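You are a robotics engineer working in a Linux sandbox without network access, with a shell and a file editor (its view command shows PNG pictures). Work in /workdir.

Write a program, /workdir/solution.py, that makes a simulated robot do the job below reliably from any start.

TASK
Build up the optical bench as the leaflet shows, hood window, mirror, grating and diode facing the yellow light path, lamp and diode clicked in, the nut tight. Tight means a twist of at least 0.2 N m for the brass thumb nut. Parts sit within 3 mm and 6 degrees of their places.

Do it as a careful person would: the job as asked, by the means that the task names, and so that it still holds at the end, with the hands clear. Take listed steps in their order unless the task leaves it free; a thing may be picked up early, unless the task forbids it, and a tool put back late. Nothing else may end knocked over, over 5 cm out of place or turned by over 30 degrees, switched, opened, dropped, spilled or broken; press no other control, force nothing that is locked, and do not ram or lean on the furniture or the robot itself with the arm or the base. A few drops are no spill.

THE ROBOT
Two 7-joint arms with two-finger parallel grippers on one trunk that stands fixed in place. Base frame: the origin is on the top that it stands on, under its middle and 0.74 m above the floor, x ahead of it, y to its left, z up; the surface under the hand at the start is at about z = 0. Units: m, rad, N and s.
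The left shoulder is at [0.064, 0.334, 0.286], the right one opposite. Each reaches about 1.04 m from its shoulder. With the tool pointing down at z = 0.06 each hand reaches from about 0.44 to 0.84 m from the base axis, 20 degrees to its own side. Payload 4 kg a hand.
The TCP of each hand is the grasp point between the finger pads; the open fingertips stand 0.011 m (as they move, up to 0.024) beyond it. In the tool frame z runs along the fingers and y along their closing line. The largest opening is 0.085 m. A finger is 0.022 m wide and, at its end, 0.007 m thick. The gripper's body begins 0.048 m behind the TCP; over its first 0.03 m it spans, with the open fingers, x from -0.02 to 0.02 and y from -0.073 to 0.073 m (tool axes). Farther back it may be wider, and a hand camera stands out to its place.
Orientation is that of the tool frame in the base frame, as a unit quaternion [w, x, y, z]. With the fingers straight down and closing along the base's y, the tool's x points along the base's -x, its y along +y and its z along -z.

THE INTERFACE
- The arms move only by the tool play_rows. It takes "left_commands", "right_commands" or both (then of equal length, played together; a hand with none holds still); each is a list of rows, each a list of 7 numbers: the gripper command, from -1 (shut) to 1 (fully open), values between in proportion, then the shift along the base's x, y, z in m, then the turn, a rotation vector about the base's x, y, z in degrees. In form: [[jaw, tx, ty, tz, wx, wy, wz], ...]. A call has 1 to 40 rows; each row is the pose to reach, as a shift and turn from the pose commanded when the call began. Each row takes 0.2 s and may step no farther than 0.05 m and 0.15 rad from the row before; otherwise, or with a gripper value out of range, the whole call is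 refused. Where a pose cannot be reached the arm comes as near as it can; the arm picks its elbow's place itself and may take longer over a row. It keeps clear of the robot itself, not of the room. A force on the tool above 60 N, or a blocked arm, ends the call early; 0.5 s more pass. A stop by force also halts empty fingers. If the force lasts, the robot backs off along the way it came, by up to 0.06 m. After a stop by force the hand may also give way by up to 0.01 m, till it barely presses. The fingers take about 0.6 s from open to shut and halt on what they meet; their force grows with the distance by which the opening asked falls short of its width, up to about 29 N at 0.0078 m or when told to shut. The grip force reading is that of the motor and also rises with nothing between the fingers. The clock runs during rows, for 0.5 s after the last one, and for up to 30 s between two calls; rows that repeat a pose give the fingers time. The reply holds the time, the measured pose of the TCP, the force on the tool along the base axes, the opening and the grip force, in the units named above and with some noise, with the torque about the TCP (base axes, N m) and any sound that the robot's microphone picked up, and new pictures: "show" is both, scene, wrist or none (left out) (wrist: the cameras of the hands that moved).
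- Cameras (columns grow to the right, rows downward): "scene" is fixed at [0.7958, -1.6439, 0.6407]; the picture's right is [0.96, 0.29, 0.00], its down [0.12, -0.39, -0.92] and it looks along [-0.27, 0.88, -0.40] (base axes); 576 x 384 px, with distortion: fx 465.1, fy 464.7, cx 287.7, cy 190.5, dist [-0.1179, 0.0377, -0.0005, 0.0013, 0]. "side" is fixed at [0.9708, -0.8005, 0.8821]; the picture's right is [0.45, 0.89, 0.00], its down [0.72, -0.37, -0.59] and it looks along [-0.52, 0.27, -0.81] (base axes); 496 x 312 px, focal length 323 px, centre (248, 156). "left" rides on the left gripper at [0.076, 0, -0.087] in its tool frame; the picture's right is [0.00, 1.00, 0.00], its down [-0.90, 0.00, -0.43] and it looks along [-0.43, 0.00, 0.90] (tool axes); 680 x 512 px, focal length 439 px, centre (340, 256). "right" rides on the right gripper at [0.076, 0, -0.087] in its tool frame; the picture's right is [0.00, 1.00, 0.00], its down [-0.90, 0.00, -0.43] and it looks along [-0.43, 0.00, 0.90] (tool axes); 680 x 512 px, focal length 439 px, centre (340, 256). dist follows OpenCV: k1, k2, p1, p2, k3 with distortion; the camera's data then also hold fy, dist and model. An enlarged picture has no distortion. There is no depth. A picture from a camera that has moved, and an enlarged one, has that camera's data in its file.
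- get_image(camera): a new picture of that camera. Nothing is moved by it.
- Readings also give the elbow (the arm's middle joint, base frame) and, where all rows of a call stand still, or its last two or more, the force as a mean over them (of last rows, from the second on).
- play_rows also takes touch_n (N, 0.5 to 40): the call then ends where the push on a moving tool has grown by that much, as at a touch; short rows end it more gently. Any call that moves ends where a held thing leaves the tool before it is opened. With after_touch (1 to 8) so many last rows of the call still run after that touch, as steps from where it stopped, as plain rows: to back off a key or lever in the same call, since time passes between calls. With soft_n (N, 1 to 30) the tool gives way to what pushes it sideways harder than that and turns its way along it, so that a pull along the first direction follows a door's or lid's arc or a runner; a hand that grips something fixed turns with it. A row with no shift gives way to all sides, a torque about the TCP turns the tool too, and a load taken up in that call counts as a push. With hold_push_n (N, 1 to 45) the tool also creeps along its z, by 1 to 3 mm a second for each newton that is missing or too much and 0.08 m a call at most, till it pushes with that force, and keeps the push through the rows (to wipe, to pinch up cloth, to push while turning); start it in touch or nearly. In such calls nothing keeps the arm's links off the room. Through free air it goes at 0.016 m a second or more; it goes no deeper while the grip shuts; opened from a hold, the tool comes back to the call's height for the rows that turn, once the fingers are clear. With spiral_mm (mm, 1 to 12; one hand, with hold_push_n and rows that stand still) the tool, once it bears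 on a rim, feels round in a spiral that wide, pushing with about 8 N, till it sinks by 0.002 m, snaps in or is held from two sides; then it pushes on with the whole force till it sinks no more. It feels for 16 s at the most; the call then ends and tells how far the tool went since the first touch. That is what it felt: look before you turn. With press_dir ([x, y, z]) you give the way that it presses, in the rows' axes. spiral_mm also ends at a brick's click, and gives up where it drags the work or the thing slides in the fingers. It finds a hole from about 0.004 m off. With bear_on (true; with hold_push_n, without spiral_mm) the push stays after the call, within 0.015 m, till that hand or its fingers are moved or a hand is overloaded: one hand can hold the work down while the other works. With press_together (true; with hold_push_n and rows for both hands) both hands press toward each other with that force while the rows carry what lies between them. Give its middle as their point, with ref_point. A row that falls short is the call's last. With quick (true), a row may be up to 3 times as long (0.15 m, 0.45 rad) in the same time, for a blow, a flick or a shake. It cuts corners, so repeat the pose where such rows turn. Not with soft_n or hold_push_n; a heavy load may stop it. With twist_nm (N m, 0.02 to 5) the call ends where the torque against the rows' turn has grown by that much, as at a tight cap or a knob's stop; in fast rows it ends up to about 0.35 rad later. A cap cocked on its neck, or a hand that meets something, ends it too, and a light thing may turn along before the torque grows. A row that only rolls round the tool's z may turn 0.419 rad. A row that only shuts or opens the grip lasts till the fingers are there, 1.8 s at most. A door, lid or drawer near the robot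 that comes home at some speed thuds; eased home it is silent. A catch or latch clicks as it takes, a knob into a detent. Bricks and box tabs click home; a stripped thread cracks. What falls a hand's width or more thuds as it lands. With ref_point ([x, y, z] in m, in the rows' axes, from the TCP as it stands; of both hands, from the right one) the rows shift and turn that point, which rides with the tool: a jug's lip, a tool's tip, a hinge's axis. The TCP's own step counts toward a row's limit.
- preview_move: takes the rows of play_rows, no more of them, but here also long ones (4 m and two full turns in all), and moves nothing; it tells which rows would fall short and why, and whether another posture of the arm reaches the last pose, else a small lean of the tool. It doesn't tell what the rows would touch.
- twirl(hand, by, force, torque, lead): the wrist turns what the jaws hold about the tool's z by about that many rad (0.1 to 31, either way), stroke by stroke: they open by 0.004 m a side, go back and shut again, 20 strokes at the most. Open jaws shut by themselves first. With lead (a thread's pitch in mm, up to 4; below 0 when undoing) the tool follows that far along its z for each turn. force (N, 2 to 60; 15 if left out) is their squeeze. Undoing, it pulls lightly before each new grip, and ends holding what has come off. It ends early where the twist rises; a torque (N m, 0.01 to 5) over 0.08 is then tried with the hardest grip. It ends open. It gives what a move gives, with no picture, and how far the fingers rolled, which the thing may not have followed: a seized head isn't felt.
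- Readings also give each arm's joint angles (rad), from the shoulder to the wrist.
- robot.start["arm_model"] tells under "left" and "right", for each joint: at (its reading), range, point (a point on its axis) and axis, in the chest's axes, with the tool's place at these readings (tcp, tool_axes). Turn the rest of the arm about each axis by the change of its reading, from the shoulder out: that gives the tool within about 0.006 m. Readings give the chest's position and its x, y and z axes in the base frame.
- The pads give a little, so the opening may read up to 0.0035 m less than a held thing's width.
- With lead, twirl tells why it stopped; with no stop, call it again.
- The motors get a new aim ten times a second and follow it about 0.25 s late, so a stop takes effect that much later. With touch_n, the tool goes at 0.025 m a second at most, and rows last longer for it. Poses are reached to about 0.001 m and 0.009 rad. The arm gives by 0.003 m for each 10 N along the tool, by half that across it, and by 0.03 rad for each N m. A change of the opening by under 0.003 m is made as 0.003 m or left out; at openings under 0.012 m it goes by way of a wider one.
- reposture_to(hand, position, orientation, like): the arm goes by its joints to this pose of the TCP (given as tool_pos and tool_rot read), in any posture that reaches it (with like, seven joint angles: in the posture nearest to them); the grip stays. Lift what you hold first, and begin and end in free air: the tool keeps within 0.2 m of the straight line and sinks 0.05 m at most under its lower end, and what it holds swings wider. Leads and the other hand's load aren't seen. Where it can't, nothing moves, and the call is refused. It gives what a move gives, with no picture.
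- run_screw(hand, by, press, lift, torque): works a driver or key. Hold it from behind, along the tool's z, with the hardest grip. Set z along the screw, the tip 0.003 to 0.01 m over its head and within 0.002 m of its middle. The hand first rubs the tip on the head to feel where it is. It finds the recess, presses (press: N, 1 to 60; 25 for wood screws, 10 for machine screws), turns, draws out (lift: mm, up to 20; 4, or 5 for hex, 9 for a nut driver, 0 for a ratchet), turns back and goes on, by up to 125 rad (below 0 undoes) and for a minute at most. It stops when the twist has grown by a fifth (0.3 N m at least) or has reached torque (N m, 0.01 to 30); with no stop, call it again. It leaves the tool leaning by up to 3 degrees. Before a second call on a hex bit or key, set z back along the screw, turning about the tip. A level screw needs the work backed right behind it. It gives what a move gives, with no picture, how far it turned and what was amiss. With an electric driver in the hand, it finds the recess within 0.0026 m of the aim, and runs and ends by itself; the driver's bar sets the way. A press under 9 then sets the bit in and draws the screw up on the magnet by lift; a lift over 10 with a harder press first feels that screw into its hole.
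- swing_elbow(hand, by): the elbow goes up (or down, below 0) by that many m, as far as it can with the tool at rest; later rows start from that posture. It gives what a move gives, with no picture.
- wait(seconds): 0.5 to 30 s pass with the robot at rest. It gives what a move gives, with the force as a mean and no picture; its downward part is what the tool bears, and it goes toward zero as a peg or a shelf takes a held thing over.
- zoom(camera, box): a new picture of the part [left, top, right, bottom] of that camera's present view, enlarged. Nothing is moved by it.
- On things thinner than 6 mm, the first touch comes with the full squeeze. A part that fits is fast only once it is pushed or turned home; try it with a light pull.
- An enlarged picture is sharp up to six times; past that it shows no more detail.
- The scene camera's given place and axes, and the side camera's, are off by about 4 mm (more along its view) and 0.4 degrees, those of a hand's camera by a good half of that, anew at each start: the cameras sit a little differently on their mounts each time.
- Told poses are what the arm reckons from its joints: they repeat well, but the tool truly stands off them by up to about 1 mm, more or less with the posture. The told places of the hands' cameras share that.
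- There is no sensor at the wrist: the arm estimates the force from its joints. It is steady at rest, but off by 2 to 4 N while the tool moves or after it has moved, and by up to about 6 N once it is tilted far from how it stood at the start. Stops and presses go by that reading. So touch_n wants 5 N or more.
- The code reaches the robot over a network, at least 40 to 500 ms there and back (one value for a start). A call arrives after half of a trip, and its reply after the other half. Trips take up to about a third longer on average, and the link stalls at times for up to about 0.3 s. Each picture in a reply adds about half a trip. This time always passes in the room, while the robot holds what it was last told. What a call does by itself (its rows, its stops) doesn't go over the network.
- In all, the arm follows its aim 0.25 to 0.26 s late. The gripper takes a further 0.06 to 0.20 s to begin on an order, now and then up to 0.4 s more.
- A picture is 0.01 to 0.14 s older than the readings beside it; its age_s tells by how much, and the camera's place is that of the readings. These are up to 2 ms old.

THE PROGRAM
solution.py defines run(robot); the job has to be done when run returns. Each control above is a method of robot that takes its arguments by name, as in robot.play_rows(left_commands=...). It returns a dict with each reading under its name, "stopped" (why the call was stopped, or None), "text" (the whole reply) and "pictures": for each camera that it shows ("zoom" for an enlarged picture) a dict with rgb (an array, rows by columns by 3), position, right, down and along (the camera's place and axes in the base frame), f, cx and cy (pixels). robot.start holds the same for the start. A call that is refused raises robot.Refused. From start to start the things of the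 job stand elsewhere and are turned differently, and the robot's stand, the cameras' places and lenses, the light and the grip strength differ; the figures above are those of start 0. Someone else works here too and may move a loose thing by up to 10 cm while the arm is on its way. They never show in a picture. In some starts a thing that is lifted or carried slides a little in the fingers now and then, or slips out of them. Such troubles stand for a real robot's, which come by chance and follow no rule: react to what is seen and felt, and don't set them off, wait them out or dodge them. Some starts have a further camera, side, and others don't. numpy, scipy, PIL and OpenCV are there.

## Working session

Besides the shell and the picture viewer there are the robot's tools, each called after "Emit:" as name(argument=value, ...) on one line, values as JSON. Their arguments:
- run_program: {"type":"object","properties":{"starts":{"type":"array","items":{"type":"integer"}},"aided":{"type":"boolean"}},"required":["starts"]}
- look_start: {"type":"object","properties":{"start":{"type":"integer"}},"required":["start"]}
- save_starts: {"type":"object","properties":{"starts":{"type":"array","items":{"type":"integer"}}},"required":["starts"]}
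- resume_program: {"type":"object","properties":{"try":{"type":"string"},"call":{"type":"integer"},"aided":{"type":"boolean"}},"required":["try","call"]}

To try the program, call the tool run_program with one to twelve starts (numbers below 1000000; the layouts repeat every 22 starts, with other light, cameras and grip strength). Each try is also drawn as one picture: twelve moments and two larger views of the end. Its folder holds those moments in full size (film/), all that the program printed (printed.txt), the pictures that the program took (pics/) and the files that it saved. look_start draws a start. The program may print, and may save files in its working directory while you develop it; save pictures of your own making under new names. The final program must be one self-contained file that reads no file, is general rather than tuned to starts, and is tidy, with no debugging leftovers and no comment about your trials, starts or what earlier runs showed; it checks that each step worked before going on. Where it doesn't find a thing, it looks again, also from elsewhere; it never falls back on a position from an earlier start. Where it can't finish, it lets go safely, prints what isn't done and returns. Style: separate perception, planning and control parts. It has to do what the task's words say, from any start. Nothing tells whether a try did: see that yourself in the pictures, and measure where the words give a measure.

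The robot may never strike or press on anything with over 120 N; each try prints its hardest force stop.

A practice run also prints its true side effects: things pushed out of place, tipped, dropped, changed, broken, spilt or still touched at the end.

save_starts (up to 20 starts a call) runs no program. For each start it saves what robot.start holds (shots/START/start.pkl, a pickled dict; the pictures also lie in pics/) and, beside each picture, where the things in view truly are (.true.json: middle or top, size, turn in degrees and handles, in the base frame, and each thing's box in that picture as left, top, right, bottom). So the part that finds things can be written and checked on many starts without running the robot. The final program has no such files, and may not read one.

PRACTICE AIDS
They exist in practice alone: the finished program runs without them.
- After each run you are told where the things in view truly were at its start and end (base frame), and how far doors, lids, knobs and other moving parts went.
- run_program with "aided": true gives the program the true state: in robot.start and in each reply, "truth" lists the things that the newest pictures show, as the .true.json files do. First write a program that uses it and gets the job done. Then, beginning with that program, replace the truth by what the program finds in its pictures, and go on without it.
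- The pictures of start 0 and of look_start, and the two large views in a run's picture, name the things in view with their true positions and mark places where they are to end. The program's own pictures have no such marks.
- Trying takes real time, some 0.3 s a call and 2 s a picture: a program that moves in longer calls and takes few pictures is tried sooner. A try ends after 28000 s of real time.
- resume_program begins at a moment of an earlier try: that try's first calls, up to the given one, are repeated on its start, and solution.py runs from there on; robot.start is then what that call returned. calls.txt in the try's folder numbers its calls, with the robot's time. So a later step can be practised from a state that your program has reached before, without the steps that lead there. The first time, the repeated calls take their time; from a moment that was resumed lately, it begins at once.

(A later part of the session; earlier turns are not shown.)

View /tmp/a.png

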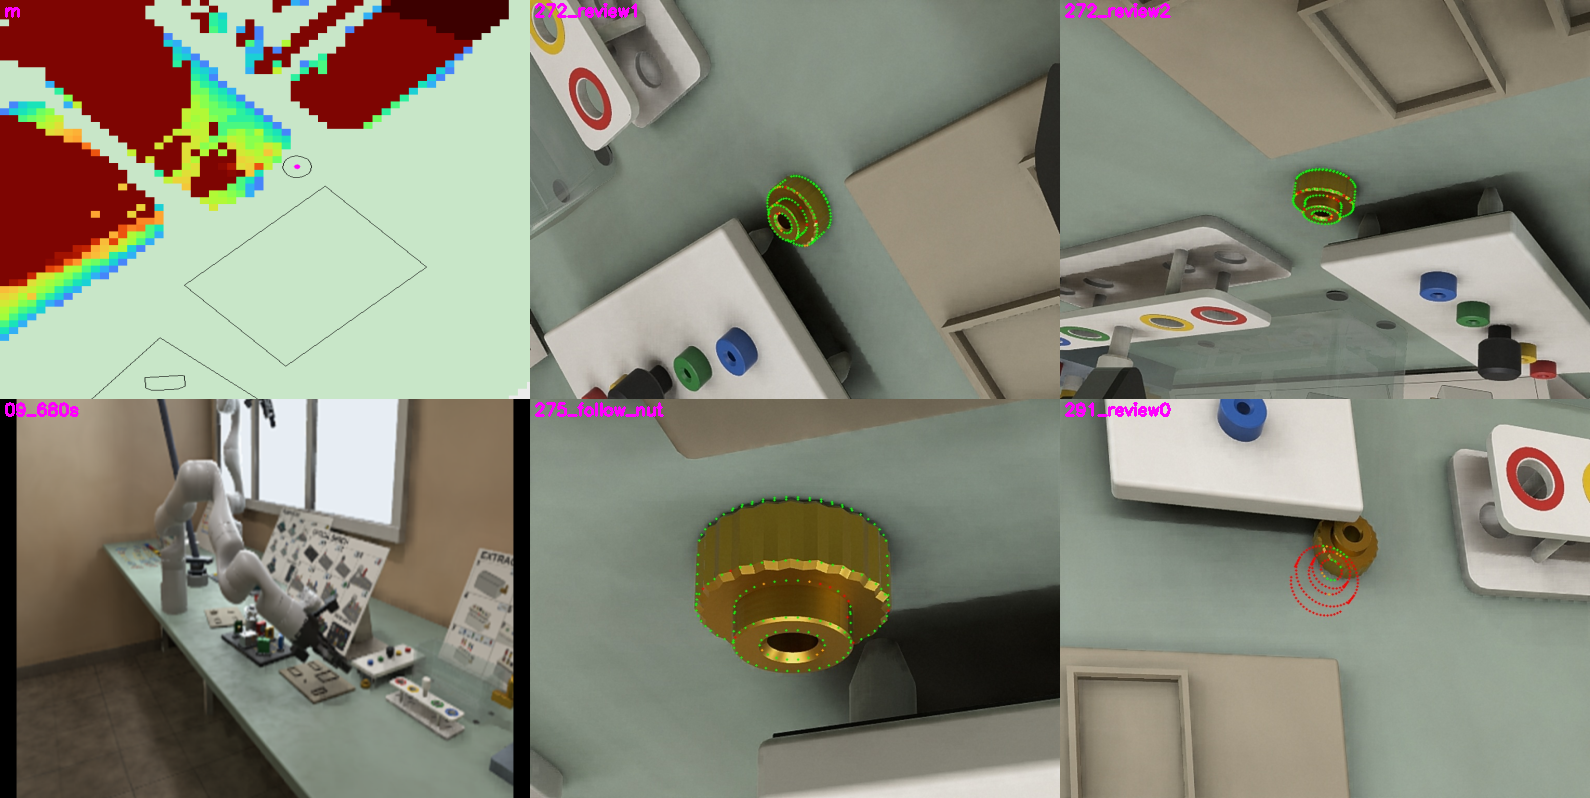

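```bash
cd /workdir; wc -l dev/src/*.py dev/*.py; cat dev/src/60_job.py
```

```text
   127 dev/src/00_head.py
   213 dev/src/10_shape.py
   192 dev/src/20_things.py
    45 dev/src/22_parts.py
   292 dev/src/30_view.py
    70 dev/src/32_bench.py
   183 dev/src/34_search.py
    69 dev/src/36_space.py
   188 dev/src/38_scene.py
   102 dev/src/40_limb.py
   123 dev/src/42_grasp.py
   306 dev/src/44_plan.py
    91 dev/src/50_arm.py
   478 dev/src/60_job.py
     4 dev/build.py
    44 dev/data.py
   114 dev/dims.py
    10 dev/fitbench.py
    72 dev/fitdims.py
    23 dev/fitparts.py
    21 dev/initparts.py
    11 dev/lib.py
   131 dev/log.py
    14 dev/mont.py
    11 dev/off.py
   115 dev/old_view.py
    18 dev/ortho.py
    14 dev/replay.py
     6 dev/show.py
    20 dev/x1.py
    18 dev/x2.py
    37 dev/x3.py
    19 dev/x4.py
    53 dev/x5.py
    33 dev/x6.py
    14 dev/x7.py
    38 dev/xkin.py
    54 dev/xlib.py
  3373 total


class Explorer:
    """Takes the working arm about the table and looks at things with its camera."""

    HIGH = 0.36
    SEARCH_ORDER = (LENS, MIRROR, GRATING, DIODE, SLIT, NUT, HOOD, CELL, LAMP)

    def __init__(self, robot):
        self.robot, self.arms = robot, [Arm(robot, side) for side in SIDES]
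        self.arm = self.scene = self.planner = self.idle_balls = None
        self.held, self.grip, self.width = None, None, 0.0
        self.rng = np.random.default_rng(0)

    # ---- getting about

    def choose_arm(self, arm):
        """Parks the other arm high up and lifts this one."""
        if arm is self.arm:
            return
        self.arm, (idle,) = arm, (other for other in self.arms if other is not arm)
        idle.rise(self.HIGH)
        way = (pos(idle.T) - idle.limb.shoulder) * idle.limb.mirror
        with contextlib.suppress(Trouble):
            idle.reposture(np.array([np.arctan2(way[1], way[0]), -0.1, 0, 1.05, 0, 1.75, np.clip(idle.q[6], -2.8, 2.8)]))
        (links, girths), (centres, radii) = idle.limb.balls(idle.q), hand_balls(idle.T, Hand.WIDEST)
        self.idle_balls = np.vstack([links, centres[radii > 0.015]]), np.append(girths, radii[radii > 0.015])
        arm.rise(self.HIGH)

    def start_scene(self, centre):
        self.scene = Scene(centre)
        self.planner = Planner(self.scene, self.arm.limb, self.idle_balls)

    def open_to(self, opening):
        """Sets the empty fingers, higher up if they have no room here."""
        arm, change = self.arm, abs(opening - self.arm.asked)
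        if self.held or change < MM:
            return
        if self.planner.hand_gaps(arm.T, opening) < 4 * MM:
            arm.rise(min(arm.T[2, 3] + 0.05, self.HIGH))
        if change < 3.5 * MM:
            arm.grip(opening + 7 * MM)
        arm.grip(opening)

    def follow_route(self, goal, then=(), opening=Hand.WIDEST):
        """Takes the tool to a pose from which it can go on to further ones; tells whether there is a clear way."""
        arm = self.arm
        last = self.planner.arrival(arm.q, goal, then)
        if last is None:
            return False
        self.open_to(opening)
        stops = self.planner.route(arm.q, last, max(arm.opening, arm.asked), self.held and (self.held, self.grip))
        for q in stops or ():
            arm.reposture(q)
        return stops is not None

    def go(self, goal, then=(), opening=Hand.WIDEST):
        """Follows a route, from higher up if none leads on from here."""
        for height in (0, 0.15, 0.3):
            self.arm.rise(height)
            if self.follow_route(goal, then, opening):
                return
        raise Trouble("there is no clear way for the arm")

    # ---- looking

    @property
    def load(self):
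        """The pose of the held part."""
        return self.arm.T @ inverse(self.grip)

    def look_at(self, part, radius=None):
        return self.arm.look(self.scene.middle(part), radius or part.shape.reach + 0.012)

    def look_round(self, centre, span, count, heights, facing=None):
        """Yields views of a round area from several sides."""
        lookout = Lookout(self.planner, self.arm.first_view, centre, span, heights, self.rng, facing)
        for _ in range(3 * count):
            T = lookout.next(self.arm.q) if count else None
            if T is None:
                return
            if self.follow_route(T):
                view, count = self.arm.look(centre, 1.2 * span), count - 1
                if self.held:
                    view.mask(self.held.shape, self.load)
                lookout.note(view)
                yield view

    def find_bench(self):
        """Chooses the arm on the bench's side; gives the bench's rough pose and a view of it from that hand."""
        fixed = {name: picture for name, picture in self.robot.start["pictures"].items() if name not in SIDES}
        views = [arm.first_view for arm in self.arms]
        for _ in range(3):
            hints = sorted(map(find_bench, views + list(map(fixed_view, fixed.values()))), key=lambda found: -found[0])
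            for place in (pos(T) for share, T in hints if share > 0.08):
                self.choose_arm(self.arms[SIDES.index("left" if place[1] > 0 else "right")])
                self.start_scene(place)
                for view in self.look_round(place, 0.2, 3, (0.335, 0.36)):
                    share, bench = find_bench(view)
                    if share > 0.3:
                        return bench, view
            fixed = {name: self.robot.get_image(camera=name)["pictures"][name] for name in fixed}
            views = [arm.look() for arm in self.arms]
        raise Trouble("the bench is nowhere to be seen")

    def overview(self, centre):
        return list(self.look_round(centre, 0.48, 10, (0.335, 0.345)))

    def survey(self):
        """Finds the bench, the camera's true place on the hand, and all that stands on the table."""
        bench, first = self.find_bench()
        self.arm.camera.balance(first, bench)
        self.start_scene(pos(bench))
        views = [first, *self.overview(pos(bench) + PLATE * MM * Z)]
        self.scene.bench = calibrate(self.arm.camera, views, bench, np.array([4, 4, 3, 3, 2, 2, 1, 1, 0.7, 0.5, 0.5, 0.4]) * MM)
        self.scene.renew(views, self.SEARCH_ORDER)

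    def resurvey(self):
        """Finds everything anew after things have been moved."""
        views = self.overview(pos(self.scene.bench) + PLATE * MM * Z)
        if not self.scene.find_bench_again(views):
            raise Trouble("the bench is nowhere to be seen")
        self.scene.renew(views, [part for part in self.SEARCH_ORDER if part is not self.held])

    def search(self, part):
        """Looks for a part ever more widely round where it last was."""
        scene, centre = self.scene, self.scene.lost.pop(part, None)
        for span, count, heights in ((0.13, 3, (0.16, 0.28)), (0.26, 5, (0.25, 0.35))) if centre is not None else ():
            views = list(self.look_round(centre, span, count, heights))
            if scene.has_changed(views):
                break
            scene.take_stock(views, [part], centre, span)
            if part in scene.poses:
                return
        self.resurvey()
        if part not in scene.poses:
            raise Trouble(f"the {part.name} is nowhere to be seen")

    def inspect(self, part, facing=None):
        """Looks closely at a part and its surroundings from several sides."""
        scene, centre = self.scene, self.scene.middle(part)
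        views = list(self.look_round(centre, 0.07, 3, (0.12, 0.24), facing))
        if not views:
            return
        if scene.is_over_bench(centre):
            scene.follow_bench(views)
        scene.review(part, views)
        scene.carve(views)
        if part not in scene.poses:
            raise Trouble(f"the {part.name} is not where it should be")


class Job(Explorer):
    """The steps of the job, each checked, and what to do where one fails."""

    ATTEMPTS = 14
    CLICKING = (LAMP, DIODE)

    def __init__(self, robot):
        super().__init__(robot)
        self.done, self.fast, self.failures = set(), set(), []

    # ---- taking up and letting go

    def is_gripping(self):
        return not self.arm.has_dropped and -4.5 * MM < self.arm.opening - self.width < 2.5 * MM

    def check_held(self, radius=None):
        """Looks how the part sits between the fingers; gives the view."""
        part = self.held
        if not self.is_gripping():
            raise Trouble(f"the {part.name} has left the hand")
        view = self.arm.look(pos(self.load) if radius else carry(self.load, part.shape.middle[None])[0],
                             radius or part.shape.reach + 0.01)
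        grip = self.scene.follow_held(part, self.arm.T, self.grip, view)
        if grip is None:
            raise Trouble(f"the {part.name} is not in the hand as it should be")
        self.grip = grip
        view.mask(part.shape, self.load)
        return view

    def reach_for(self, part, onward):
        """Brings the open hand before a part and looks at it there; gives the way to grip it, or None if there is none."""
        arm, scene, is_seen, is_inspected = self.arm, self.scene, False, False
        for _ in range(6):
            pick = self.planner.choose_grasp(part, onward, arm.T, self.failures)
            if not is_inspected and (pick is None or pick.cost > onward.min() + 7):
                self.inspect(part)
                is_seen, is_inspected = False, True
                continue
            if pick is None:
                return None
            hover = drawn_back(pick.tool, HOVER)
            if is_seen and apart(arm.T, hover) < 0.03:
                self.open_to(pick.width + pick.spare)
                return pick
            try:
                self.go(hover, [pick.tool, shifted(pick.tool, LIFT * Z)], pick.width + pick.spare)
            except Trouble:
                self.failures.append(pick.tool)
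                raise
            view = self.look_at(part)
            is_seen = scene.follow(part, [view])
            if not is_seen:
                self.failures.append(pick.tool)
                scene.lose(part, scene.middle(part))
                raise Trouble(f"the {part.name} is not where it was")
            scene.carve([view])
        raise Trouble(f"no grip on the {part.name} bears a close look")

    def close_in(self, tool):
        """Takes the open fingers round a part, feeling their way; tells whether they got there."""
        arm = self.arm
        arm.move(drawn_back(tool, 0.8 * HOVER))
        if arm.move(drawn_back(tool, 0.02), 0.005, touch_n=10):
            arm.move(tool, 0.002, touch_n=8)
        return apart(arm.T, tool) < 4 * MM

    def take(self, part, pick):
        """Closes the fingers on a part."""
        arm, scene = self.arm, self.scene
        self.failures.append(pick.tool)
        self.width = pick.width
        if self.close_in(pick.tool):
            arm.grip(0.0)
            if self.is_gripping():
                self.held, self.grip = part, pick.grip
                del scene.poses[part]
                return
        self.let_go(pick.width + pick.spare)
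        self.inspect(part)
        raise Trouble(f"the fingers did not get hold of the {part.name}")

    def lift(self):
        """Lifts the gripped part; if it does not come along as it should, it is left where it was."""
        arm, part, start = self.arm, self.held, self.arm.T
        arm.move(shifted(start, LIFT * Z), 0.008)
        try:
            self.check_held()
        except Trouble:
            if self.is_gripping():
                arm.move(start, 0.003, touch_n=6)
                self.let_go(self.width + SPARE)
                self.scene.lose(part, pos(start))
            raise

    def let_go(self, opening):
        """Opens the fingers and draws them back."""
        if self.held:
            self.scene.poses[self.held], self.held = self.load, None
        self.arm.grip(opening)
        self.arm.move(drawn_back(self.arm.T, HOVER), 0.01)

    def set_down(self, place):
        """Stands the held part on the table at a pose."""
        arm, part = self.arm, self.held
        goal = place @ self.grip
        self.go(shifted(goal, 0.025 * Z), [goal, drawn_back(goal, HOVER)])
        self.check_held()
        goal = place @ self.grip
        arm.move(shifted(goal, 0.012 * Z))
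        arm.move(shifted(goal, -0.5 * MM * Z), 1.5 * MM, touch_n=6)
        self.let_go(self.width + SPARE)
        if part in self.scene.unsure:
            self.scene.unsure.discard(part)
            self.inspect(part, place[:3, 0])

    def free_hand(self):
        """Lets go safely of what the hand still holds after a trouble."""
        arm, part = self.arm, self.held
        if part is None:
            return
        if self.is_gripping():
            spot = self.planner.drop_off(part, self.grip, self.width, arm.T)
            with contextlib.suppress(Trouble):
                if spot is not None:
                    self.go(shifted(spot, 0.035 * Z), [spot, drawn_back(spot, HOVER)])
        if self.is_gripping():
            arm.move(shifted(arm.T, -lowest(part.shape, self.load) * Z), 0.003, touch_n=6)
            self.let_go(self.width + SPARE)
        self.held = None
        self.scene.lose(part, pos(self.load))

    # ---- seating

    def aim(self, seat):
        """Brings the held part just over its seat, going by close views; gives the tool's pose for the seat."""
        arm, scene, part, is_surveyed = self.arm, self.scene, self.held, False
        for _ in range(4):
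            goal = scene.bench @ seat @ self.grip
            if apart(arm.T, goal) > part.entry + 0.03:
                self.go(shifted(goal, (part.entry + 0.02) * Z), [goal, drawn_back(goal, HOVER)])
            if not scene.follow_bench([self.check_held(0.055)]) and not is_surveyed:
                self.resurvey()
                is_surveyed = True
                continue
            goal = scene.bench @ seat @ self.grip
            above = shifted(goal, (part.entry + 5 * MM) * Z)
            if apart(arm.T, above) < 3 * MM:
                break
            arm.move(above, 0.005, touch_n=10)
        return goal

    def insert(self, seat):
        """Lowers the held part into its seat, or as far as it goes freely; gives the tool's pose for the seat."""
        arm, part = self.arm, self.held
        enough = 10 * MM if part is NUT else 4.5 * MM
        for attempt in range(4):
            goal = self.aim(seat)
            arm.move(shifted(goal, (part.entry + 3 * MM) * Z))
            arm.move(shifted(goal, (1.5 if part in self.CLICKING else -1) * MM * Z), 1.5 * MM, touch_n=8)
            if attempt and arm.T[2, 3] - goal[2, 3] > enough:
                arm.play([arm.T] * 3, hold_push_n=8, spiral_mm=3, press_dir=[0, 0, -1])
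            if arm.T[2, 3] - goal[2, 3] < enough:
                return goal
            arm.move(shifted(goal, (part.entry + 5 * MM) * Z), 0.005)
        raise Trouble(f"the {part.name} does not go into its seat")

    def click_in(self, goal):
        """Presses the held part ever harder till it clicks."""
        arm, origin, clicks = self.arm, self.arm.T, self.arm.clicks
        home = shifted(origin, (goal[2, 3] - origin[2, 3]) * Z)
        for force in (12, 20, 30):
            arm.press(home, force, origin)
            origin = home
            if arm.clicks > clicks:
                self.done.add(self.held)
                self.fast.add(self.held)
                return

    def confirm(self, part):
        """Looks whether a part that has been let go is in its seat."""
        scene, view = self.scene, self.look_at(part, 0.05)
        scene.follow_bench([view])
        is_placed = scene.is_started if part in (*self.CLICKING, NUT) else scene.is_seated
        if part in self.fast:
            scene.poses[part] = scene.bench @ part.seat
        elif part is HOOD:
            self.inspect(part, scene.bench[:3, 0])
        elif not (scene.follow(part, [view]) and is_placed(part)):
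            self.inspect(part)
        if part not in self.fast and not is_placed(part):
            raise Trouble(f"the {part.name} does not sit right")
        if part not in (*self.CLICKING, NUT):
            self.done.add(part)

    def move_part(self, part, aside=False):
        """Takes a part up and puts it in its seat, or down again in a way that leads there; tells whether it can be gripped."""
        scene, aside = self.scene, aside or part in self.scene.unsure
        onward, totals = self.planner.prospects(part, aside)
        pick = self.reach_for(part, onward)
        if pick is None:
            return False
        self.take(part, pick)
        self.lift()
        choice = self.planner.choose_place(part, self.grip, self.width, totals, self.arm.T, aside)
        if choice is None:
            raise Trouble(f"there is no place for the {part.name}")
        place, is_seat = choice
        if not is_seat:
            self.set_down(place)
            return True
        goal = self.insert(inverse(scene.bench) @ place)
        if part in self.CLICKING and is_firm(part, self.width):
            self.click_in(goal)
        self.let_go(self.width + SPARE)
        self.confirm(part)
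        return True

    def make_room(self, part):
        """Moves the nearest loose part away from one that can't be gripped."""
        scene = self.scene
        gaps = {other: np.linalg.norm(scene.middle(other) - scene.middle(part)) - other.shape.reach - part.shape.reach
                for other in scene.poses if other is not part and other not in self.done}
        if not any(self.move_part(other, aside=True) for other in sorted(gaps, key=gaps.get) if gaps[other] < 0.05):
            raise Trouble(f"the {part.name} can't be gripped")

    def push_home(self, part):
        """Grips a part that stands loosely in its seat and presses it till it clicks."""
        grasps = grasps_of(part)
        pick = self.reach_for(part, 3 * tilt_of(grasps.T) ** 2 + 4 * ~is_firm(part, grasps.width))
        if pick is None:
            raise Trouble(f"the {part.name} can't be gripped in its seat")
        self.take(part, pick)
        self.click_in(shifted(pick.tool, -2 * MM * Z))
        self.let_go(self.width + SPARE)
        self.confirm(part)

    # ---- the nut

    def twirl(self, **options):
        """Turns the nut between the fingers; tells whether it has met resistance."""
        return not self.arm.call("twirl", hand=self.arm.side, **options)

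    def tighten(self):
        """Runs the nut down its stud and tightens it."""
        arm, scene = self.arm, self.scene
        self.fast.add(CELL)
        tool = self.planner.over_nut(arm.T)
        if tool is None:
            raise Trouble("the hand can't get over the nut")
        self.go(drawn_back(tool, HOVER), [tool], NUT_WIDTH + SPARE)
        view = self.look_at(NUT, 0.05)
        scene.follow_bench([view])
        if not (scene.follow(NUT, [view]) and scene.is_started(NUT)):
            self.inspect(NUT)
            raise Trouble("the nut is not on its stud")
        tool = self.planner.over_nut(arm.T)
        if not self.close_in(tool):
            self.let_go(NUT_WIDTH + SPARE)
            raise Trouble("the fingers did not get round the nut")
        is_tight = (any(self.twirl(by=31, force=15, lead=NUT_LEAD) for _ in range(6))
                    and any(self.twirl(by=0.6, torque=torque) for torque in (0.35, 0.3, 0.27)))
        self.let_go(arm.opening)
        self.inspect(NUT)
        if not (is_tight and scene.is_seated(NUT)):
            raise Trouble("the nut is not tight yet")
        self.done.add(NUT)
        self.fast.add(NUT)

    # ---- the whole job

    def advance(self, part, attempt):
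        """Takes the next step toward having a part in its seat."""
        if part not in self.scene.poses:
            self.search(part)
        elif part is NUT and self.scene.is_started(part):
            self.tighten()
        elif part in self.CLICKING and self.scene.is_started(part) and attempt % 5:
            self.push_home(part)
        elif not self.move_part(part):
            self.make_room(part)

    def complete(self, part):
        """Works on a part till it is in its seat; tells whether it is."""
        self.failures = []
        for attempt in range(self.ATTEMPTS):
            if part in self.done:
                break
            try:
                self.advance(part, attempt)
            except Trouble as trouble:
                print(f"Trying again: {trouble}.")
                self.free_hand()
        return part in self.done

    def audit(self):
        """Looks the bench over; parts that have left their seats count as not done."""
        scene = self.scene
        views = list(self.look_round(pos(scene.bench) + 0.035 * Z, 0.11, 3, (0.16, 0.26)))
        scene.follow_bench(views)
        for part in PARTS:
            if part not in self.fast and not (scene.follow(part, views) and scene.is_seated(part)):
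                with contextlib.suppress(Trouble):
                    self.inspect(part)
                if not scene.is_seated(part):
                    self.done.discard(part)

    def run(self):
        try:
            self.survey()
            for _ in range(3):
                if not all(self.complete(part) for part in PARTS):
                    break
                self.audit()
                if len(self.done) == len(PARTS):
                    break
        except Trouble as trouble:
            print(f"Giving up: {trouble}.")
        if self.arm:
            self.free_hand()
            self.arm.rise(self.HIGH)
        missing = [part.name for part in PARTS if part not in self.done]
        print("Not done: " + ", ".join(missing) if missing else "The bench is built up.")


def run(robot):
    Job(robot).run()
```

```bash
cd /workdir; cat dev/src/50_arm.py dev/src/00_head.py
```

```text
# ======================================================================================
# Control
# ======================================================================================

SIDES = ("left", "right")


class Trouble(Exception):
    """A step did not work out; the job looks again and retries."""


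class Arm:
    """One arm with its gripper and camera."""

    def __init__(self, robot, side):
        self.robot, self.side, self.limb = robot, side, Limb(side)
        self.camera = Camera(robot.start["pictures"][side])
        self.clicks, self.has_dropped = 0, False
        self.note(robot.start)
        self.asked, self.first_view = Hand.WIDEST, self.view(robot.start["pictures"][side])

    def note(self, reply):
        w, *xyz = reply[self.side + "_tool_rot"]
        self.T = pose(Rotation.from_quat([*xyz, w]).as_matrix(), reply[self.side + "_tool_pos"])
        self.q = np.array(reply[self.side + "_joint angles"])
        self.opening = max(reply[self.side + "_grip_width"], 0.0)
        self.stopped = reply.get("stopped")
        self.clicks += bool(re.search("heard:.*(snap|click)", reply.get("text") or ""))
        self.has_dropped |= "left the tool" in (self.stopped or "")

    def call(self, name, **arguments):
        """Calls one of the robot's controls; tells whether it ran to its end."""
        try:
            self.note(getattr(self.robot, name)(**arguments))
        except self.robot.Refused as refusal:
            raise Trouble(f"the robot refused {name}: {refusal}") from None
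        return not self.stopped

    def play(self, poses, origin=None, **options):
        """Goes through the tool poses, one for each row.  The origin is the commanded pose, if the arm has given way."""
        poses, origin = np.asarray(poses), self.T if origin is None else origin
        rows = np.column_stack([np.full(len(poses), np.clip(2 * self.asked / Hand.WIDEST - 1, -1, 1)), pos(poses) - pos(origin),
                                np.degrees(spin_of(rot(poses) @ rot(origin).T))])
        return self.call("play_rows", **{self.side + "_commands": rows.tolist()}, **options)

    def move(self, T, step=0.015, **options):
        """Goes straight to a tool pose, in rows of about this length."""
        rows = max(np.linalg.norm(pos(T) - pos(self.T)) / step, angle_between(rot(T), rot(self.T)) / 0.06)
        rows = int(np.clip(np.ceil(rows), 1, 39))
        return self.play(blend(self.T, T, np.append(np.arange(1, rows + 1) / rows, 1)), **options)

    def rise(self, height):
        if height > self.T[2, 3] + 5 * MM:
            self.move(shifted(self.T, (height - self.T[2, 3]) * Z), 0.02)

    def grip(self, opening):
        self.asked, self.has_dropped = min(opening, Hand.WIDEST), False
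        self.play([self.T] * 2)

    def reposture(self, q):
        """Takes the joints straight to a posture; if the robot won't, the tool takes the same way in rows."""
        T = self.limb.tool(q)
        *xyz, w = Rotation.from_matrix(rot(T)).as_quat().tolist()
        try:
            self.call("reposture_to", hand=self.side, position=pos(T).tolist(), orientation=[w, *xyz], like=q.tolist())
        except Trouble:
            rows = self.limb.tool(self.limb.between(self.q, q))
            all(self.play(piece) for piece in np.array_split(rows, len(rows) // 40 + 1))
        if self.stopped or apart(self.T, T) > 0.012:
            raise Trouble(f"a move fell short: {self.stopped}")

    def press(self, T, force, origin):
        """Pushes straight down from a tool pose with about this force, going by how the arm gives, and comes back."""
        give = -0.15 * MM * force * (Z + T[2, 2] * rot(T)[:, 2])
        self.play(shifted(T, np.outer([0.2, 0.4, 0.6, 0.8, 1, 1, 1, 0.5, 0, 0], give)), origin)

    def view(self, picture):
        return self.camera.view(picture, self.T, self.opening, self.limb.links(self.q))

    def look(self, target=None, radius=0.0):
        """A picture from the hand, enlarged to a ball round the target if one is given."""
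        camera = self.camera
        reach = np.inf if target is None else radius * camera.f / np.linalg.norm(target - pos(self.T @ camera.mount))
        if reach > 0.48 * camera.size[1]:
            return self.view(self.robot.get_image(camera=self.side)["pictures"][self.side])
        half = camera.size / camera.size[1] * max(reach, camera.size[1] / 12)
        middle = np.clip(camera.pixels(self.T, target[None])[0][0], half, camera.size - half)
        box = np.concatenate([middle - half, middle + half]).round().astype(int)
        return self.view(self.robot.zoom(camera=self.side, box=box.tolist())["pictures"]["zoom"])
"""Builds up the optical bench as its leaflet shows.

The file has five parts: geometry helpers, the shapes of the things, perception
(pictures to poses and an obstacle map), planning (postures, views, grasps and
regrasps) and control (arm motions and the steps of the job).  Lengths are in
metres, except in the shape tables, which are in millimetres.  A pose is a 4 x 4
matrix; most functions also take stacks of them.
"""
import collections
import contextlib
import functools
import itertools
import re

import cv2
import numpy as np
from scipy import ndimage, sparse
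from scipy.sparse.csgraph import dijkstra
from scipy.spatial import ConvexHull
from scipy.spatial.transform import Rotation

MM = 1e-3
X, Y, Z = np.eye(3)


# ======================================================================================
# Geometry
# ======================================================================================

def unit(v):
    v = np.asarray(v, float)
    return v / np.maximum(np.linalg.norm(v, axis=-1, keepdims=True), 1e-12)


def dot(a, b):
    return np.einsum("...i,...i->...", a, b)


def cross(a, b):
    return np.stack([a[..., 1] * b[..., 2] - a[..., 2] * b[..., 1],
                     a[..., 2] * b[..., 0] - a[..., 0] * b[..., 2],
                     a[..., 0] * b[..., 1] - a[..., 1] * b[..., 0]], -1)


def about(axis, angle):
    """Rotation matrices about the coordinate axis 0, 1 or 2."""
    c, s = np.cos(angle), np.sin(angle)
    i, j = (axis + 1) % 3, (axis + 2) % 3
    R = np.zeros(np.shape(angle) + (3, 3))
    R[..., axis, axis] = 1
    R[..., i, i], R[..., j, j], R[..., i, j], R[..., j, i] = c, c, -s, s
    return R


def spin(vector):
    """Rotation matrices of rotation vectors."""
    vector = np.asarray(vector, float)
    return Rotation.from_rotvec(vector.reshape(-1, 3)).as_matrix().reshape(vector.shape + (3,))


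def spin_of(R):
    """Rotation vectors of rotation matrices."""
    return Rotation.from_matrix(R.reshape(-1, 3, 3)).as_rotvec().reshape(R.shape[:-1])


def pose(R=np.eye(3), t=(0, 0, 0)):
    R, t = np.asarray(R, float), np.asarray(t, float)
    T = np.zeros(np.broadcast_shapes(R.shape[:-2], t.shape[:-1]) + (4, 4))
    T[..., :3, :3], T[..., :3, 3], T[..., 3, 3] = R, t, 1
    return T


def rot(T):
    return T[..., :3, :3]


def pos(T):
    return T[..., :3, 3]


def transposed(R):
    return np.swapaxes(R, -1, -2)


def inverse(T):
    back = transposed(rot(T))
    return pose(back, -(back @ pos(T)[..., None])[..., 0])


def carry(T, points):
    """The points (n x 3) of a frame as they lie when that frame is at the poses T."""
    return points @ transposed(rot(T)) + pos(T)[..., None, :]


def shifted(T, shift):
    return pose(rot(T), pos(T) + shift)


def turned(T, vector, centre):
    """The poses T turned by rotation vectors about a point."""
    R = spin(vector)
    return pose(R @ rot(T), (R @ (pos(T) - centre)[..., None])[..., 0] + centre)


def angle_between(A, B):
    """The angle of the turn that takes the rotations A to the rotations B."""
    return np.arccos(np.clip((np.einsum("...ij,...ij->...", A, B) - 1) / 2, -1, 1))


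def apart(A, B):
    """How far poses lie apart, a turn counting by the sweep of a hand."""
    return np.linalg.norm(pos(A) - pos(B), axis=-1) + 0.1 * angle_between(rot(A), rot(B))


def blend(A, B, share):
    """Poses on the straight way from A to B."""
    share = np.asarray(share, float)[..., None]
    return pose(spin(share * spin_of(rot(B) @ rot(A).T)) @ rot(A), pos(A) + share * (pos(B) - pos(A)))


def heading(angle):
    return np.stack([np.cos(angle), np.sin(angle), np.zeros(np.shape(angle))], -1)


def grid(*axes):
    """All combinations of the given values, one in each row."""
    return np.stack(np.meshgrid(*axes, indexing="ij"), -1).reshape(-1, len(axes))
```

```bash
cd /workdir; cat dev/src/38_scene.py dev/src/36_space.py dev/src/22_parts.py
```

```text
def information(R, shifts, turns):
    """The information matrix of a motion with these spreads along and about the axes R."""
    axes = np.kron(np.eye(2), R)
    return axes @ np.diag(1 / np.array([*shifts, *turns]) ** 2) @ axes.T


def settle_depth(T, expected, place, eye, loose):
    """Moves a pose along the line of sight, of which one view tells little.

    The spot that is expected at a place is taken to be there, or to have moved along the loose ones of the base axes.
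    """
    ray, slip = unit(place - eye), carry(T @ inverse(expected), place[None])[0] - place
    weights = ray / (0.5 * MM + 2 * np.linalg.norm(cross(slip, ray)) * loose) ** 2
    return shifted(T, -ray * (weights @ slip) / (weights @ ray + 1 / (4 * MM) ** 2))


CLOSE = np.array([3, 2, 1.3, 0.8, 0.5, 0.4]) * MM


class Scene:
    """What is known of the things on the table."""

    def __init__(self, centre):
        self.bench, self.caddies, self.relief = None, [], Relief(centre)
        self.poses, self.lost, self.unsure = {}, {}, set()

    def things(self, but=None):
        """The known things as (shape, pose)."""
        bench = [] if self.bench is None else [(BENCH, self.bench)]
        return bench + self.caddies + [(part.shape, T) for part, T in self.poses.items() if part is not but]

    def middle(self, part):
        return carry(self.poses[part], part.shape.middle[None])[0]

    def is_over_bench(self, place):
        return (np.abs(carry(inverse(self.bench), place[None])[0, :2]) < (0.115, 0.068)).all()

    def misfit(self, part):
        """The shift of a part's middle from its seat, in the seat's frame, and the angle by which it is turned."""
        T = inverse(self.bench @ part.seat) @ self.poses[part]
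        angle = np.arccos(np.clip(T[2, 2], -1, 1)) if part.is_round else angle_between(rot(T), rot(part.twins)).min()
        return carry(T, part.shape.middle[None])[0] - part.shape.middle, angle

    def is_seated(self, part):
        if part not in self.poses:
            return False
        shift, angle = self.misfit(part)
        return np.linalg.norm(shift) < 2.2 * MM and angle < np.radians(4)

    def is_started(self, part):
        """Whether a part stands in or on its seat, if not all the way down."""
        if part not in self.poses:
            return False
        shift, angle = self.misfit(part)
        return np.hypot(*shift[:2]) < 4 * MM and abs(shift[2]) < part.entry - 2.5 * MM and angle < np.radians(12)

    def carve(self, views):
        for view in views:
            self.relief.carve(view, self.things())

    def take_stock(self, views, parts, centre, span):
        """Looks for parts in the views, and clears the space that these see through."""
        self.carve(views)
        for part in parts:
            self.find(part, views, centre, span)
        self.carve(views)

    def renew(self, views, parts):
        """Maps the table anew from views of all of it.  Parts that are still where they were need no search."""
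        centre = pos(self.bench) + PLATE * MM * Z
        self.relief, self.caddies = Relief(centre), find_caddies(views, centre)
        for part in list(self.poses):
            if not (self.is_started(part) or self.follow(part, best_views(views, self.middle(part), 0.04))):
                del self.poses[part]
        self.take_stock(views, [part for part in parts if part not in self.poses], centre, 0.52)

    def has_changed(self, views):
        """Whether the views show that the bench or a caddy is no longer where it was."""
        others = [(part.shape, T) for part, T in self.poses.items()]
        supports = (edge_support(shape, T[None], views, 1.2 * MM, others) for shape, T in [(BENCH, self.bench), *self.caddies])
        return any(due > 0.5 and found < 0.2 * due for found, due in supports)

    def find(self, part, views, centre, span):
        """Looks for a part in the views, within a span of the centre; tells whether it is found."""
        self.poses.pop(part, None)
        known, best = self.things(), part.enough
        places = likely_places(part.labels, views, centre, span, known)
        places = places[np.argsort(np.arange(len(places)) + 8 * self.relief.under(places, self.relief.bulky))]
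        for place in places[:16]:
            chosen = best_views(views, place, 0.04)
            if len(chosen) < 2:
                continue
            T, worth = search(part, guesses(part, place, chosen, PLATE * MM * self.is_over_bench(place)), chosen, known)
            credit = worth[0] - overflow(part, T[0], chosen, known) if worth[0] > best else 0
            if credit > best:
                best, self.poses[part] = credit, T[0]
            if best > 1.4 * part.enough:
                break
        self.unsure.discard(part)
        if part in self.poses and part in (MIRROR, GRATING) and self.poses[part][2, 0] < -0.7:
            self.unsure.add(part)
        return part in self.poses

    def follow(self, part, views):
        """Fits a part anew in close views; tells whether it is still about where it was."""
        known, rng, expected = self.things(but=part), np.random.default_rng(3), self.poses[part]
        starts = np.concatenate([expected[None], jittered(part.shape, np.tile(expected, (11, 1, 1)), 2 * MM, rng)])
        prior = expected, information(np.eye(3), [2.5 * MM] * 3, [0.12] * 3)
        T = fit(part.shape, starts, views, CLOSE[:4], known, prior=prior)
        T, worth = refine(part, distinct(part, T, 8, 0.03), views, known, (0.8, 0.6, 0.5))
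        if len(views) == 1 and not is_flat(part.shape, T[0]):
            T[0] = settle_depth(T[0], expected, self.middle(part), pos(views[0].T), X + Y)
        if worth[0] > 0.8 * part.enough:
            self.poses[part] = T[0]
        return worth[0] > 0.8 * part.enough

    def review(self, part, views):
        """Fits a part anew in views from several sides, also other ways round; it is lost if they don't show it."""
        T, worth = search(part, self.poses[part][None], views, self.things(but=part))
        if worth[0] > 0.8 * part.enough:
            self.poses[part] = T[0]
        else:
            self.lose(part, self.middle(part))

    def lose(self, part, place):
        """Notes that a part is only known to be somewhere round a place."""
        self.poses.pop(part, None)
        self.lost[part] = np.array([place[0], place[1], 0.015])

    def follow_held(self, part, tool, grip, view):
        """The tool's pose in the frame of the part that it holds; None if the view doesn't show it there."""
        shape, expected, known = part.shape, tool @ inverse(grip), self.things(but=part)
        pivot = pos(tool) + 0.016 * rot(tool)[:, 2]
        moves = grid([0, -0.15, 0.15, -0.35, 0.35], [0, -4 * MM, 4 * MM], [0, -4 * MM, 4 * MM])
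        starts = shifted(turned(expected, moves[:, :1] * rot(tool)[:, 1], pivot), moves[:, 1:] @ rot(tool)[:, ::2].T)
        prior = expected, information(rot(tool), (4 * MM, 0.4 * MM, 4 * MM), (0.03, 0.25, 0.05))
        free = fit(shape, distinct(part, fit(shape, starts, [view], CLOSE[:3], known, 2, prior=prior), 20, 0.03),
                   [view], CLOSE[2:], known, prior=prior)
        T = np.concatenate([fit(shape, starts[:9], [view], CLOSE, known, freedom=np.eye(6)[:, :3], prior=prior), free])
        worth = merit(shape, T, [view], known, 0.5 * MM) * np.where(np.arange(len(T)) < 9, 1.1, 1)
        worth -= 3 * np.linalg.norm(carry(T, shape.corners) - carry(expected, shape.corners), axis=-1).mean(1)
        if worth.max() < 0.5 * part.enough:
            return None
        return inverse(settle_depth(T[worth.argmax()], expected, pivot, pos(view.T), Z)) @ tool

    def follow_bench(self, views):
        """Fits the bench anew in close views; tells whether it is still about where it was."""
        others = [(part.shape, T) for part, T in self.poses.items()]
        prior = self.bench, information(np.eye(3), (3 * MM, 3 * MM, 0.5 * MM), (1, 1, 0.02))
        starts = shifted(self.bench, grid([0, -3 * MM, 3 * MM], [0, -3 * MM, 3 * MM], [0]))
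        T = fit(BENCH, starts, views, CLOSE[1:], others, freedom=np.eye(6)[:, [0, 1, 2, 5]], prior=prior)
        found, due = edge_support(BENCH, T, views, 0.5 * MM, others)
        share = found / (due + 0.02)
        if share.max() > 0.3:
            self.move_bench(T[share.argmax()])
        return share.max() > 0.3

    def find_bench_again(self, views):
        """Looks for the bench in views of the whole table; tells whether it is found."""
        close = best_views(views, pos(self.bench), 0.1)
        if close and self.follow_bench(close):
            return True
        share, bench = max(map(find_bench, views), key=lambda found: found[0], default=(0, None))
        if share > 0.2:
            self.move_bench(fit(BENCH, bench[None], views, CLOSE, freedom=FLAT)[0])
        return share > 0.2

    def move_bench(self, T):
        for part in self.poses:
            if self.is_over_bench(self.middle(part)):
                self.poses[part] = T @ inverse(self.bench) @ self.poses[part]
        self.bench = T

    def gaps(self, centres, radii, but=None, table=True):
        """How far balls stand off the table and off all that stands on it."""
        shape, centres = centres.shape[:-1], centres.reshape(-1, 3)
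        radii = np.broadcast_to(radii, shape).ravel()
        gaps = np.minimum(centres[:, 2] if table else 1.0, self.relief.under(centres, self.relief.walls))
        near = np.flatnonzero(centres[:, 2] < Relief.TOP + 0.1)
        gaps[near] = np.minimum(gaps[near], self.relief.field.at(centres[near]))
        low = np.flatnonzero(centres[:, 2] - radii < 0.12)
        for thing, T in self.things(but):
            offsets = centres[low] - carry(T, thing.middle[None])
            near = low[dot(offsets, offsets) < (thing.reach + radii[low] + 0.03) ** 2]
            gaps[near] = np.minimum(gaps[near], thing.field.at((centres[near] - pos(T)) @ rot(T)))
        return (gaps - radii).reshape(shape)


class Relief:
    """The heights of whatever else stands round the bench: the space that no view has seen through."""

    CELL, SPAN, TOP = 8 * MM, 0.7, 0.288

    def __init__(self, centre):
        steps = np.arange(-self.SPAN, self.SPAN, self.CELL)
        self.axes = (centre[0] + steps, centre[1] + steps, np.arange(self.CELL / 2, self.TOP, self.CELL))
        self.solid = np.ones([len(axis) for axis in self.axes], bool)
        self.on_table, self.on_floor = np.zeros((2,) + self.solid.shape[:2], bool)
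        self.origin = np.array([axis[0] for axis in self.axes])

    def carve(self, view, known):
        """Clears the space through which a view sees the bare table, the floor or a known thing."""
        clear = view.explained(known)
        room = cv2.distanceTransform(np.pad(clear, 1), cv2.DIST_L2, 3)[1:-1, 1:-1]
        index = np.nonzero(self.solid)
        uv, depth = view.project(self.origin + self.CELL * np.column_stack(index))
        self.solid[index] = sample(room, uv) < 0.55 * self.CELL * view.f / depth
        uv = view.project(grid(*self.axes[:2], [0.0]))[0].reshape(self.on_table.shape + (2,))
        floor, ground = (sample(blurred(view.has(*names) & view.past_hand, 17), uv) for names in (("floor",), ("floor", *GROUND)))
        self.on_floor |= (floor > 0.15) & (ground > 0.7)
        self.on_table |= sample(blurred(view.has("table") * clear, 5), uv) > 0.95
        for stale in ("table", "heights", "field", "walls"):
            vars(self).pop(stale, None)

    def table(self):
        """How far each cell lies inside the outline of the table top."""
        top = np.zeros(self.on_table.shape, np.uint8)
        cells = np.argwhere(ndimage.binary_opening(self.on_table, iterations=3))
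        if len(cells):
            cv2.fillConvexPoly(top, cv2.convexHull(cells[:, ::-1].astype(np.int32)), 1)
        return self.CELL * ndimage.distance_transform_edt(top)

    def heights(self):
        """The tops of the uncleared columns that stand on the table; small holes in them are bridged."""
        heights = self.CELL * (self.solid[..., 0] & ~(self.on_floor & (self.table < 0.03)))
        for k in range(1, self.solid.shape[2]):
            heights[self.solid[..., k] & (heights >= max(k - 3, 1) * self.CELL - MM)] = (k + 1) * self.CELL
        return heights * (ndimage.binary_opening(heights > 0, np.ones((3, 3))) | (heights > 0.035))

    def field(self):
        levels = np.arange(self.CELL / 2, self.TOP + 0.1, self.CELL)
        gaps = ndimage.distance_transform_edt(levels > self.heights[..., None])
        return Field((gaps - 0.7) * self.CELL, self.origin, self.CELL)

    def walls(self):
        """How far each cell lies from the distant unseen ground, on which something of any height may stand."""
        offsets = grid(*self.axes[:2]) - self.origin[:2] - self.SPAN
        far = (np.hypot(*offsets.T) > 0.56) & (np.hypot(*grid(*self.axes[:2]).T) > 0.6)
        unseen = ndimage.binary_opening(self.heights > self.TOP - MM, iterations=5, border_value=1)
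        return self.CELL * ndimage.distance_transform_edt(~(far.reshape(unseen.shape) & unseen))

    @property
    def bulky(self):
        """The cells under things that are larger than any part."""
        bulky = ndimage.binary_opening(self.heights > 0, np.ones((3, 3)), 4)
        return ndimage.binary_dilation(bulky, np.ones((3, 3)), 3, self.heights > 0)

    def under(self, places, cells):
        """The values of a map of the cells under places."""
        index = np.clip((places[..., :2] - self.origin[:2]) / self.CELL + 0.5, 0, len(cells) - 1).astype(int)
        return cells[index[..., 0], index[..., 1]]


class Part:
    """A part of the job.

    labels:  the labels of the pixels that give it away
    enough:  the merit from which a fit of its shape counts
    seat:    its pose in the bench's frame
    entry:   how far above the seat it first meets the bench or another part, in mm
    twins:   how many turns about its z leave it the same
    axes:    the lines along which the fingers may close on it
    downs:   the directions in its frame that point down where it stands steadily on the table
    step:    how far apart the grasps that are tried on it lie, in mm
    """

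    def __init__(self, name, shape, labels, enough, seat, entry, twins=1, axes=(X, Y, Z), downs=(-Z, X, -X, Y, -Y), step=3):
        self.name, self.shape, self.labels, self.enough = name, shape, labels, enough
        self.seat, self.entry, self.holds = seat, entry * MM, [(shape, axis, step) for axis in axes]
        self.twins = pose(about(2, np.arange(twins) * 2 * np.pi / twins))
        self.is_round = twins > 2
        turns = [rot(frame(axis=-unit(down))).T for down in downs]
        self.rests = np.array([pose(R, -(R @ shape.middle) * (1, 1, 0) - (shape.corners @ R[2]).min() * Z) for R in turns])


def pocket_seat(name):
    x, y, yaw = POCKETS[name][:3]
    return frame(x, y, PLATE, yaw=yaw)


FAN = heading(np.radians(np.arange(0, 180, 15)))
METAL = ("grey", "dark", "copper", "floor")
# In the order of the leaflet's steps.
PARTS = LAMP, HOOD, LENS, SLIT, MIRROR, GRATING, DIODE, CELL, NUT = (
    Part("lamp", lamp_shape(), METAL, 0.24, frame(*SOCKET, PLATE + 0.6), 10, 24, [Y], [(1, 0, 0.07)], 1.5),
    Part("hood", hood_shape(), METAL, 0.35, frame(*SOCKET, PLATE), 56, 1, FAN,
         [-Z, (0.52, 0.85, -0.07), (0.52, -0.85, -0.07)], 4),
    Part("lens", lens_shape(), ("red",), 0.5, pocket_seat("lens"), 8, 2),
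    Part("slit", slit_shape(), ("brass",), 0.45, pocket_seat("slit"), 8, 2),
    Part("mirror", mirror_shape(), ("blue",), 0.5, pocket_seat("mirror"), 8),
    Part("grating", grating_shape(), ("green",), 0.55, pocket_seat("grating"), 8),
    Part("diode", diode_shape(), ("green",), 0.55, pocket_seat("diode"), 8, 1, [X, Y], [-Z, (-1, 0, 0.11), Y, -Y], 2),
    Part("cell", cell_shape(), METAL, 0.38, pocket_seat("cell"), 47, downs=[-Z, X, -X, -Y]),
    Part("nut", nut_shape(), ("brass",), 0.42, frame(*STUD, 49), 13, 24, [Y, Z], [-Z, X], 1.5))
NUT_WIDTH, NUT_LEAD = 25.2 * MM, 1.1
DIODE.holds += [(add_eye(Shape(2, 1)).done(), axis, 1) for axis in FAN[:, [2, 0, 1]]]
```

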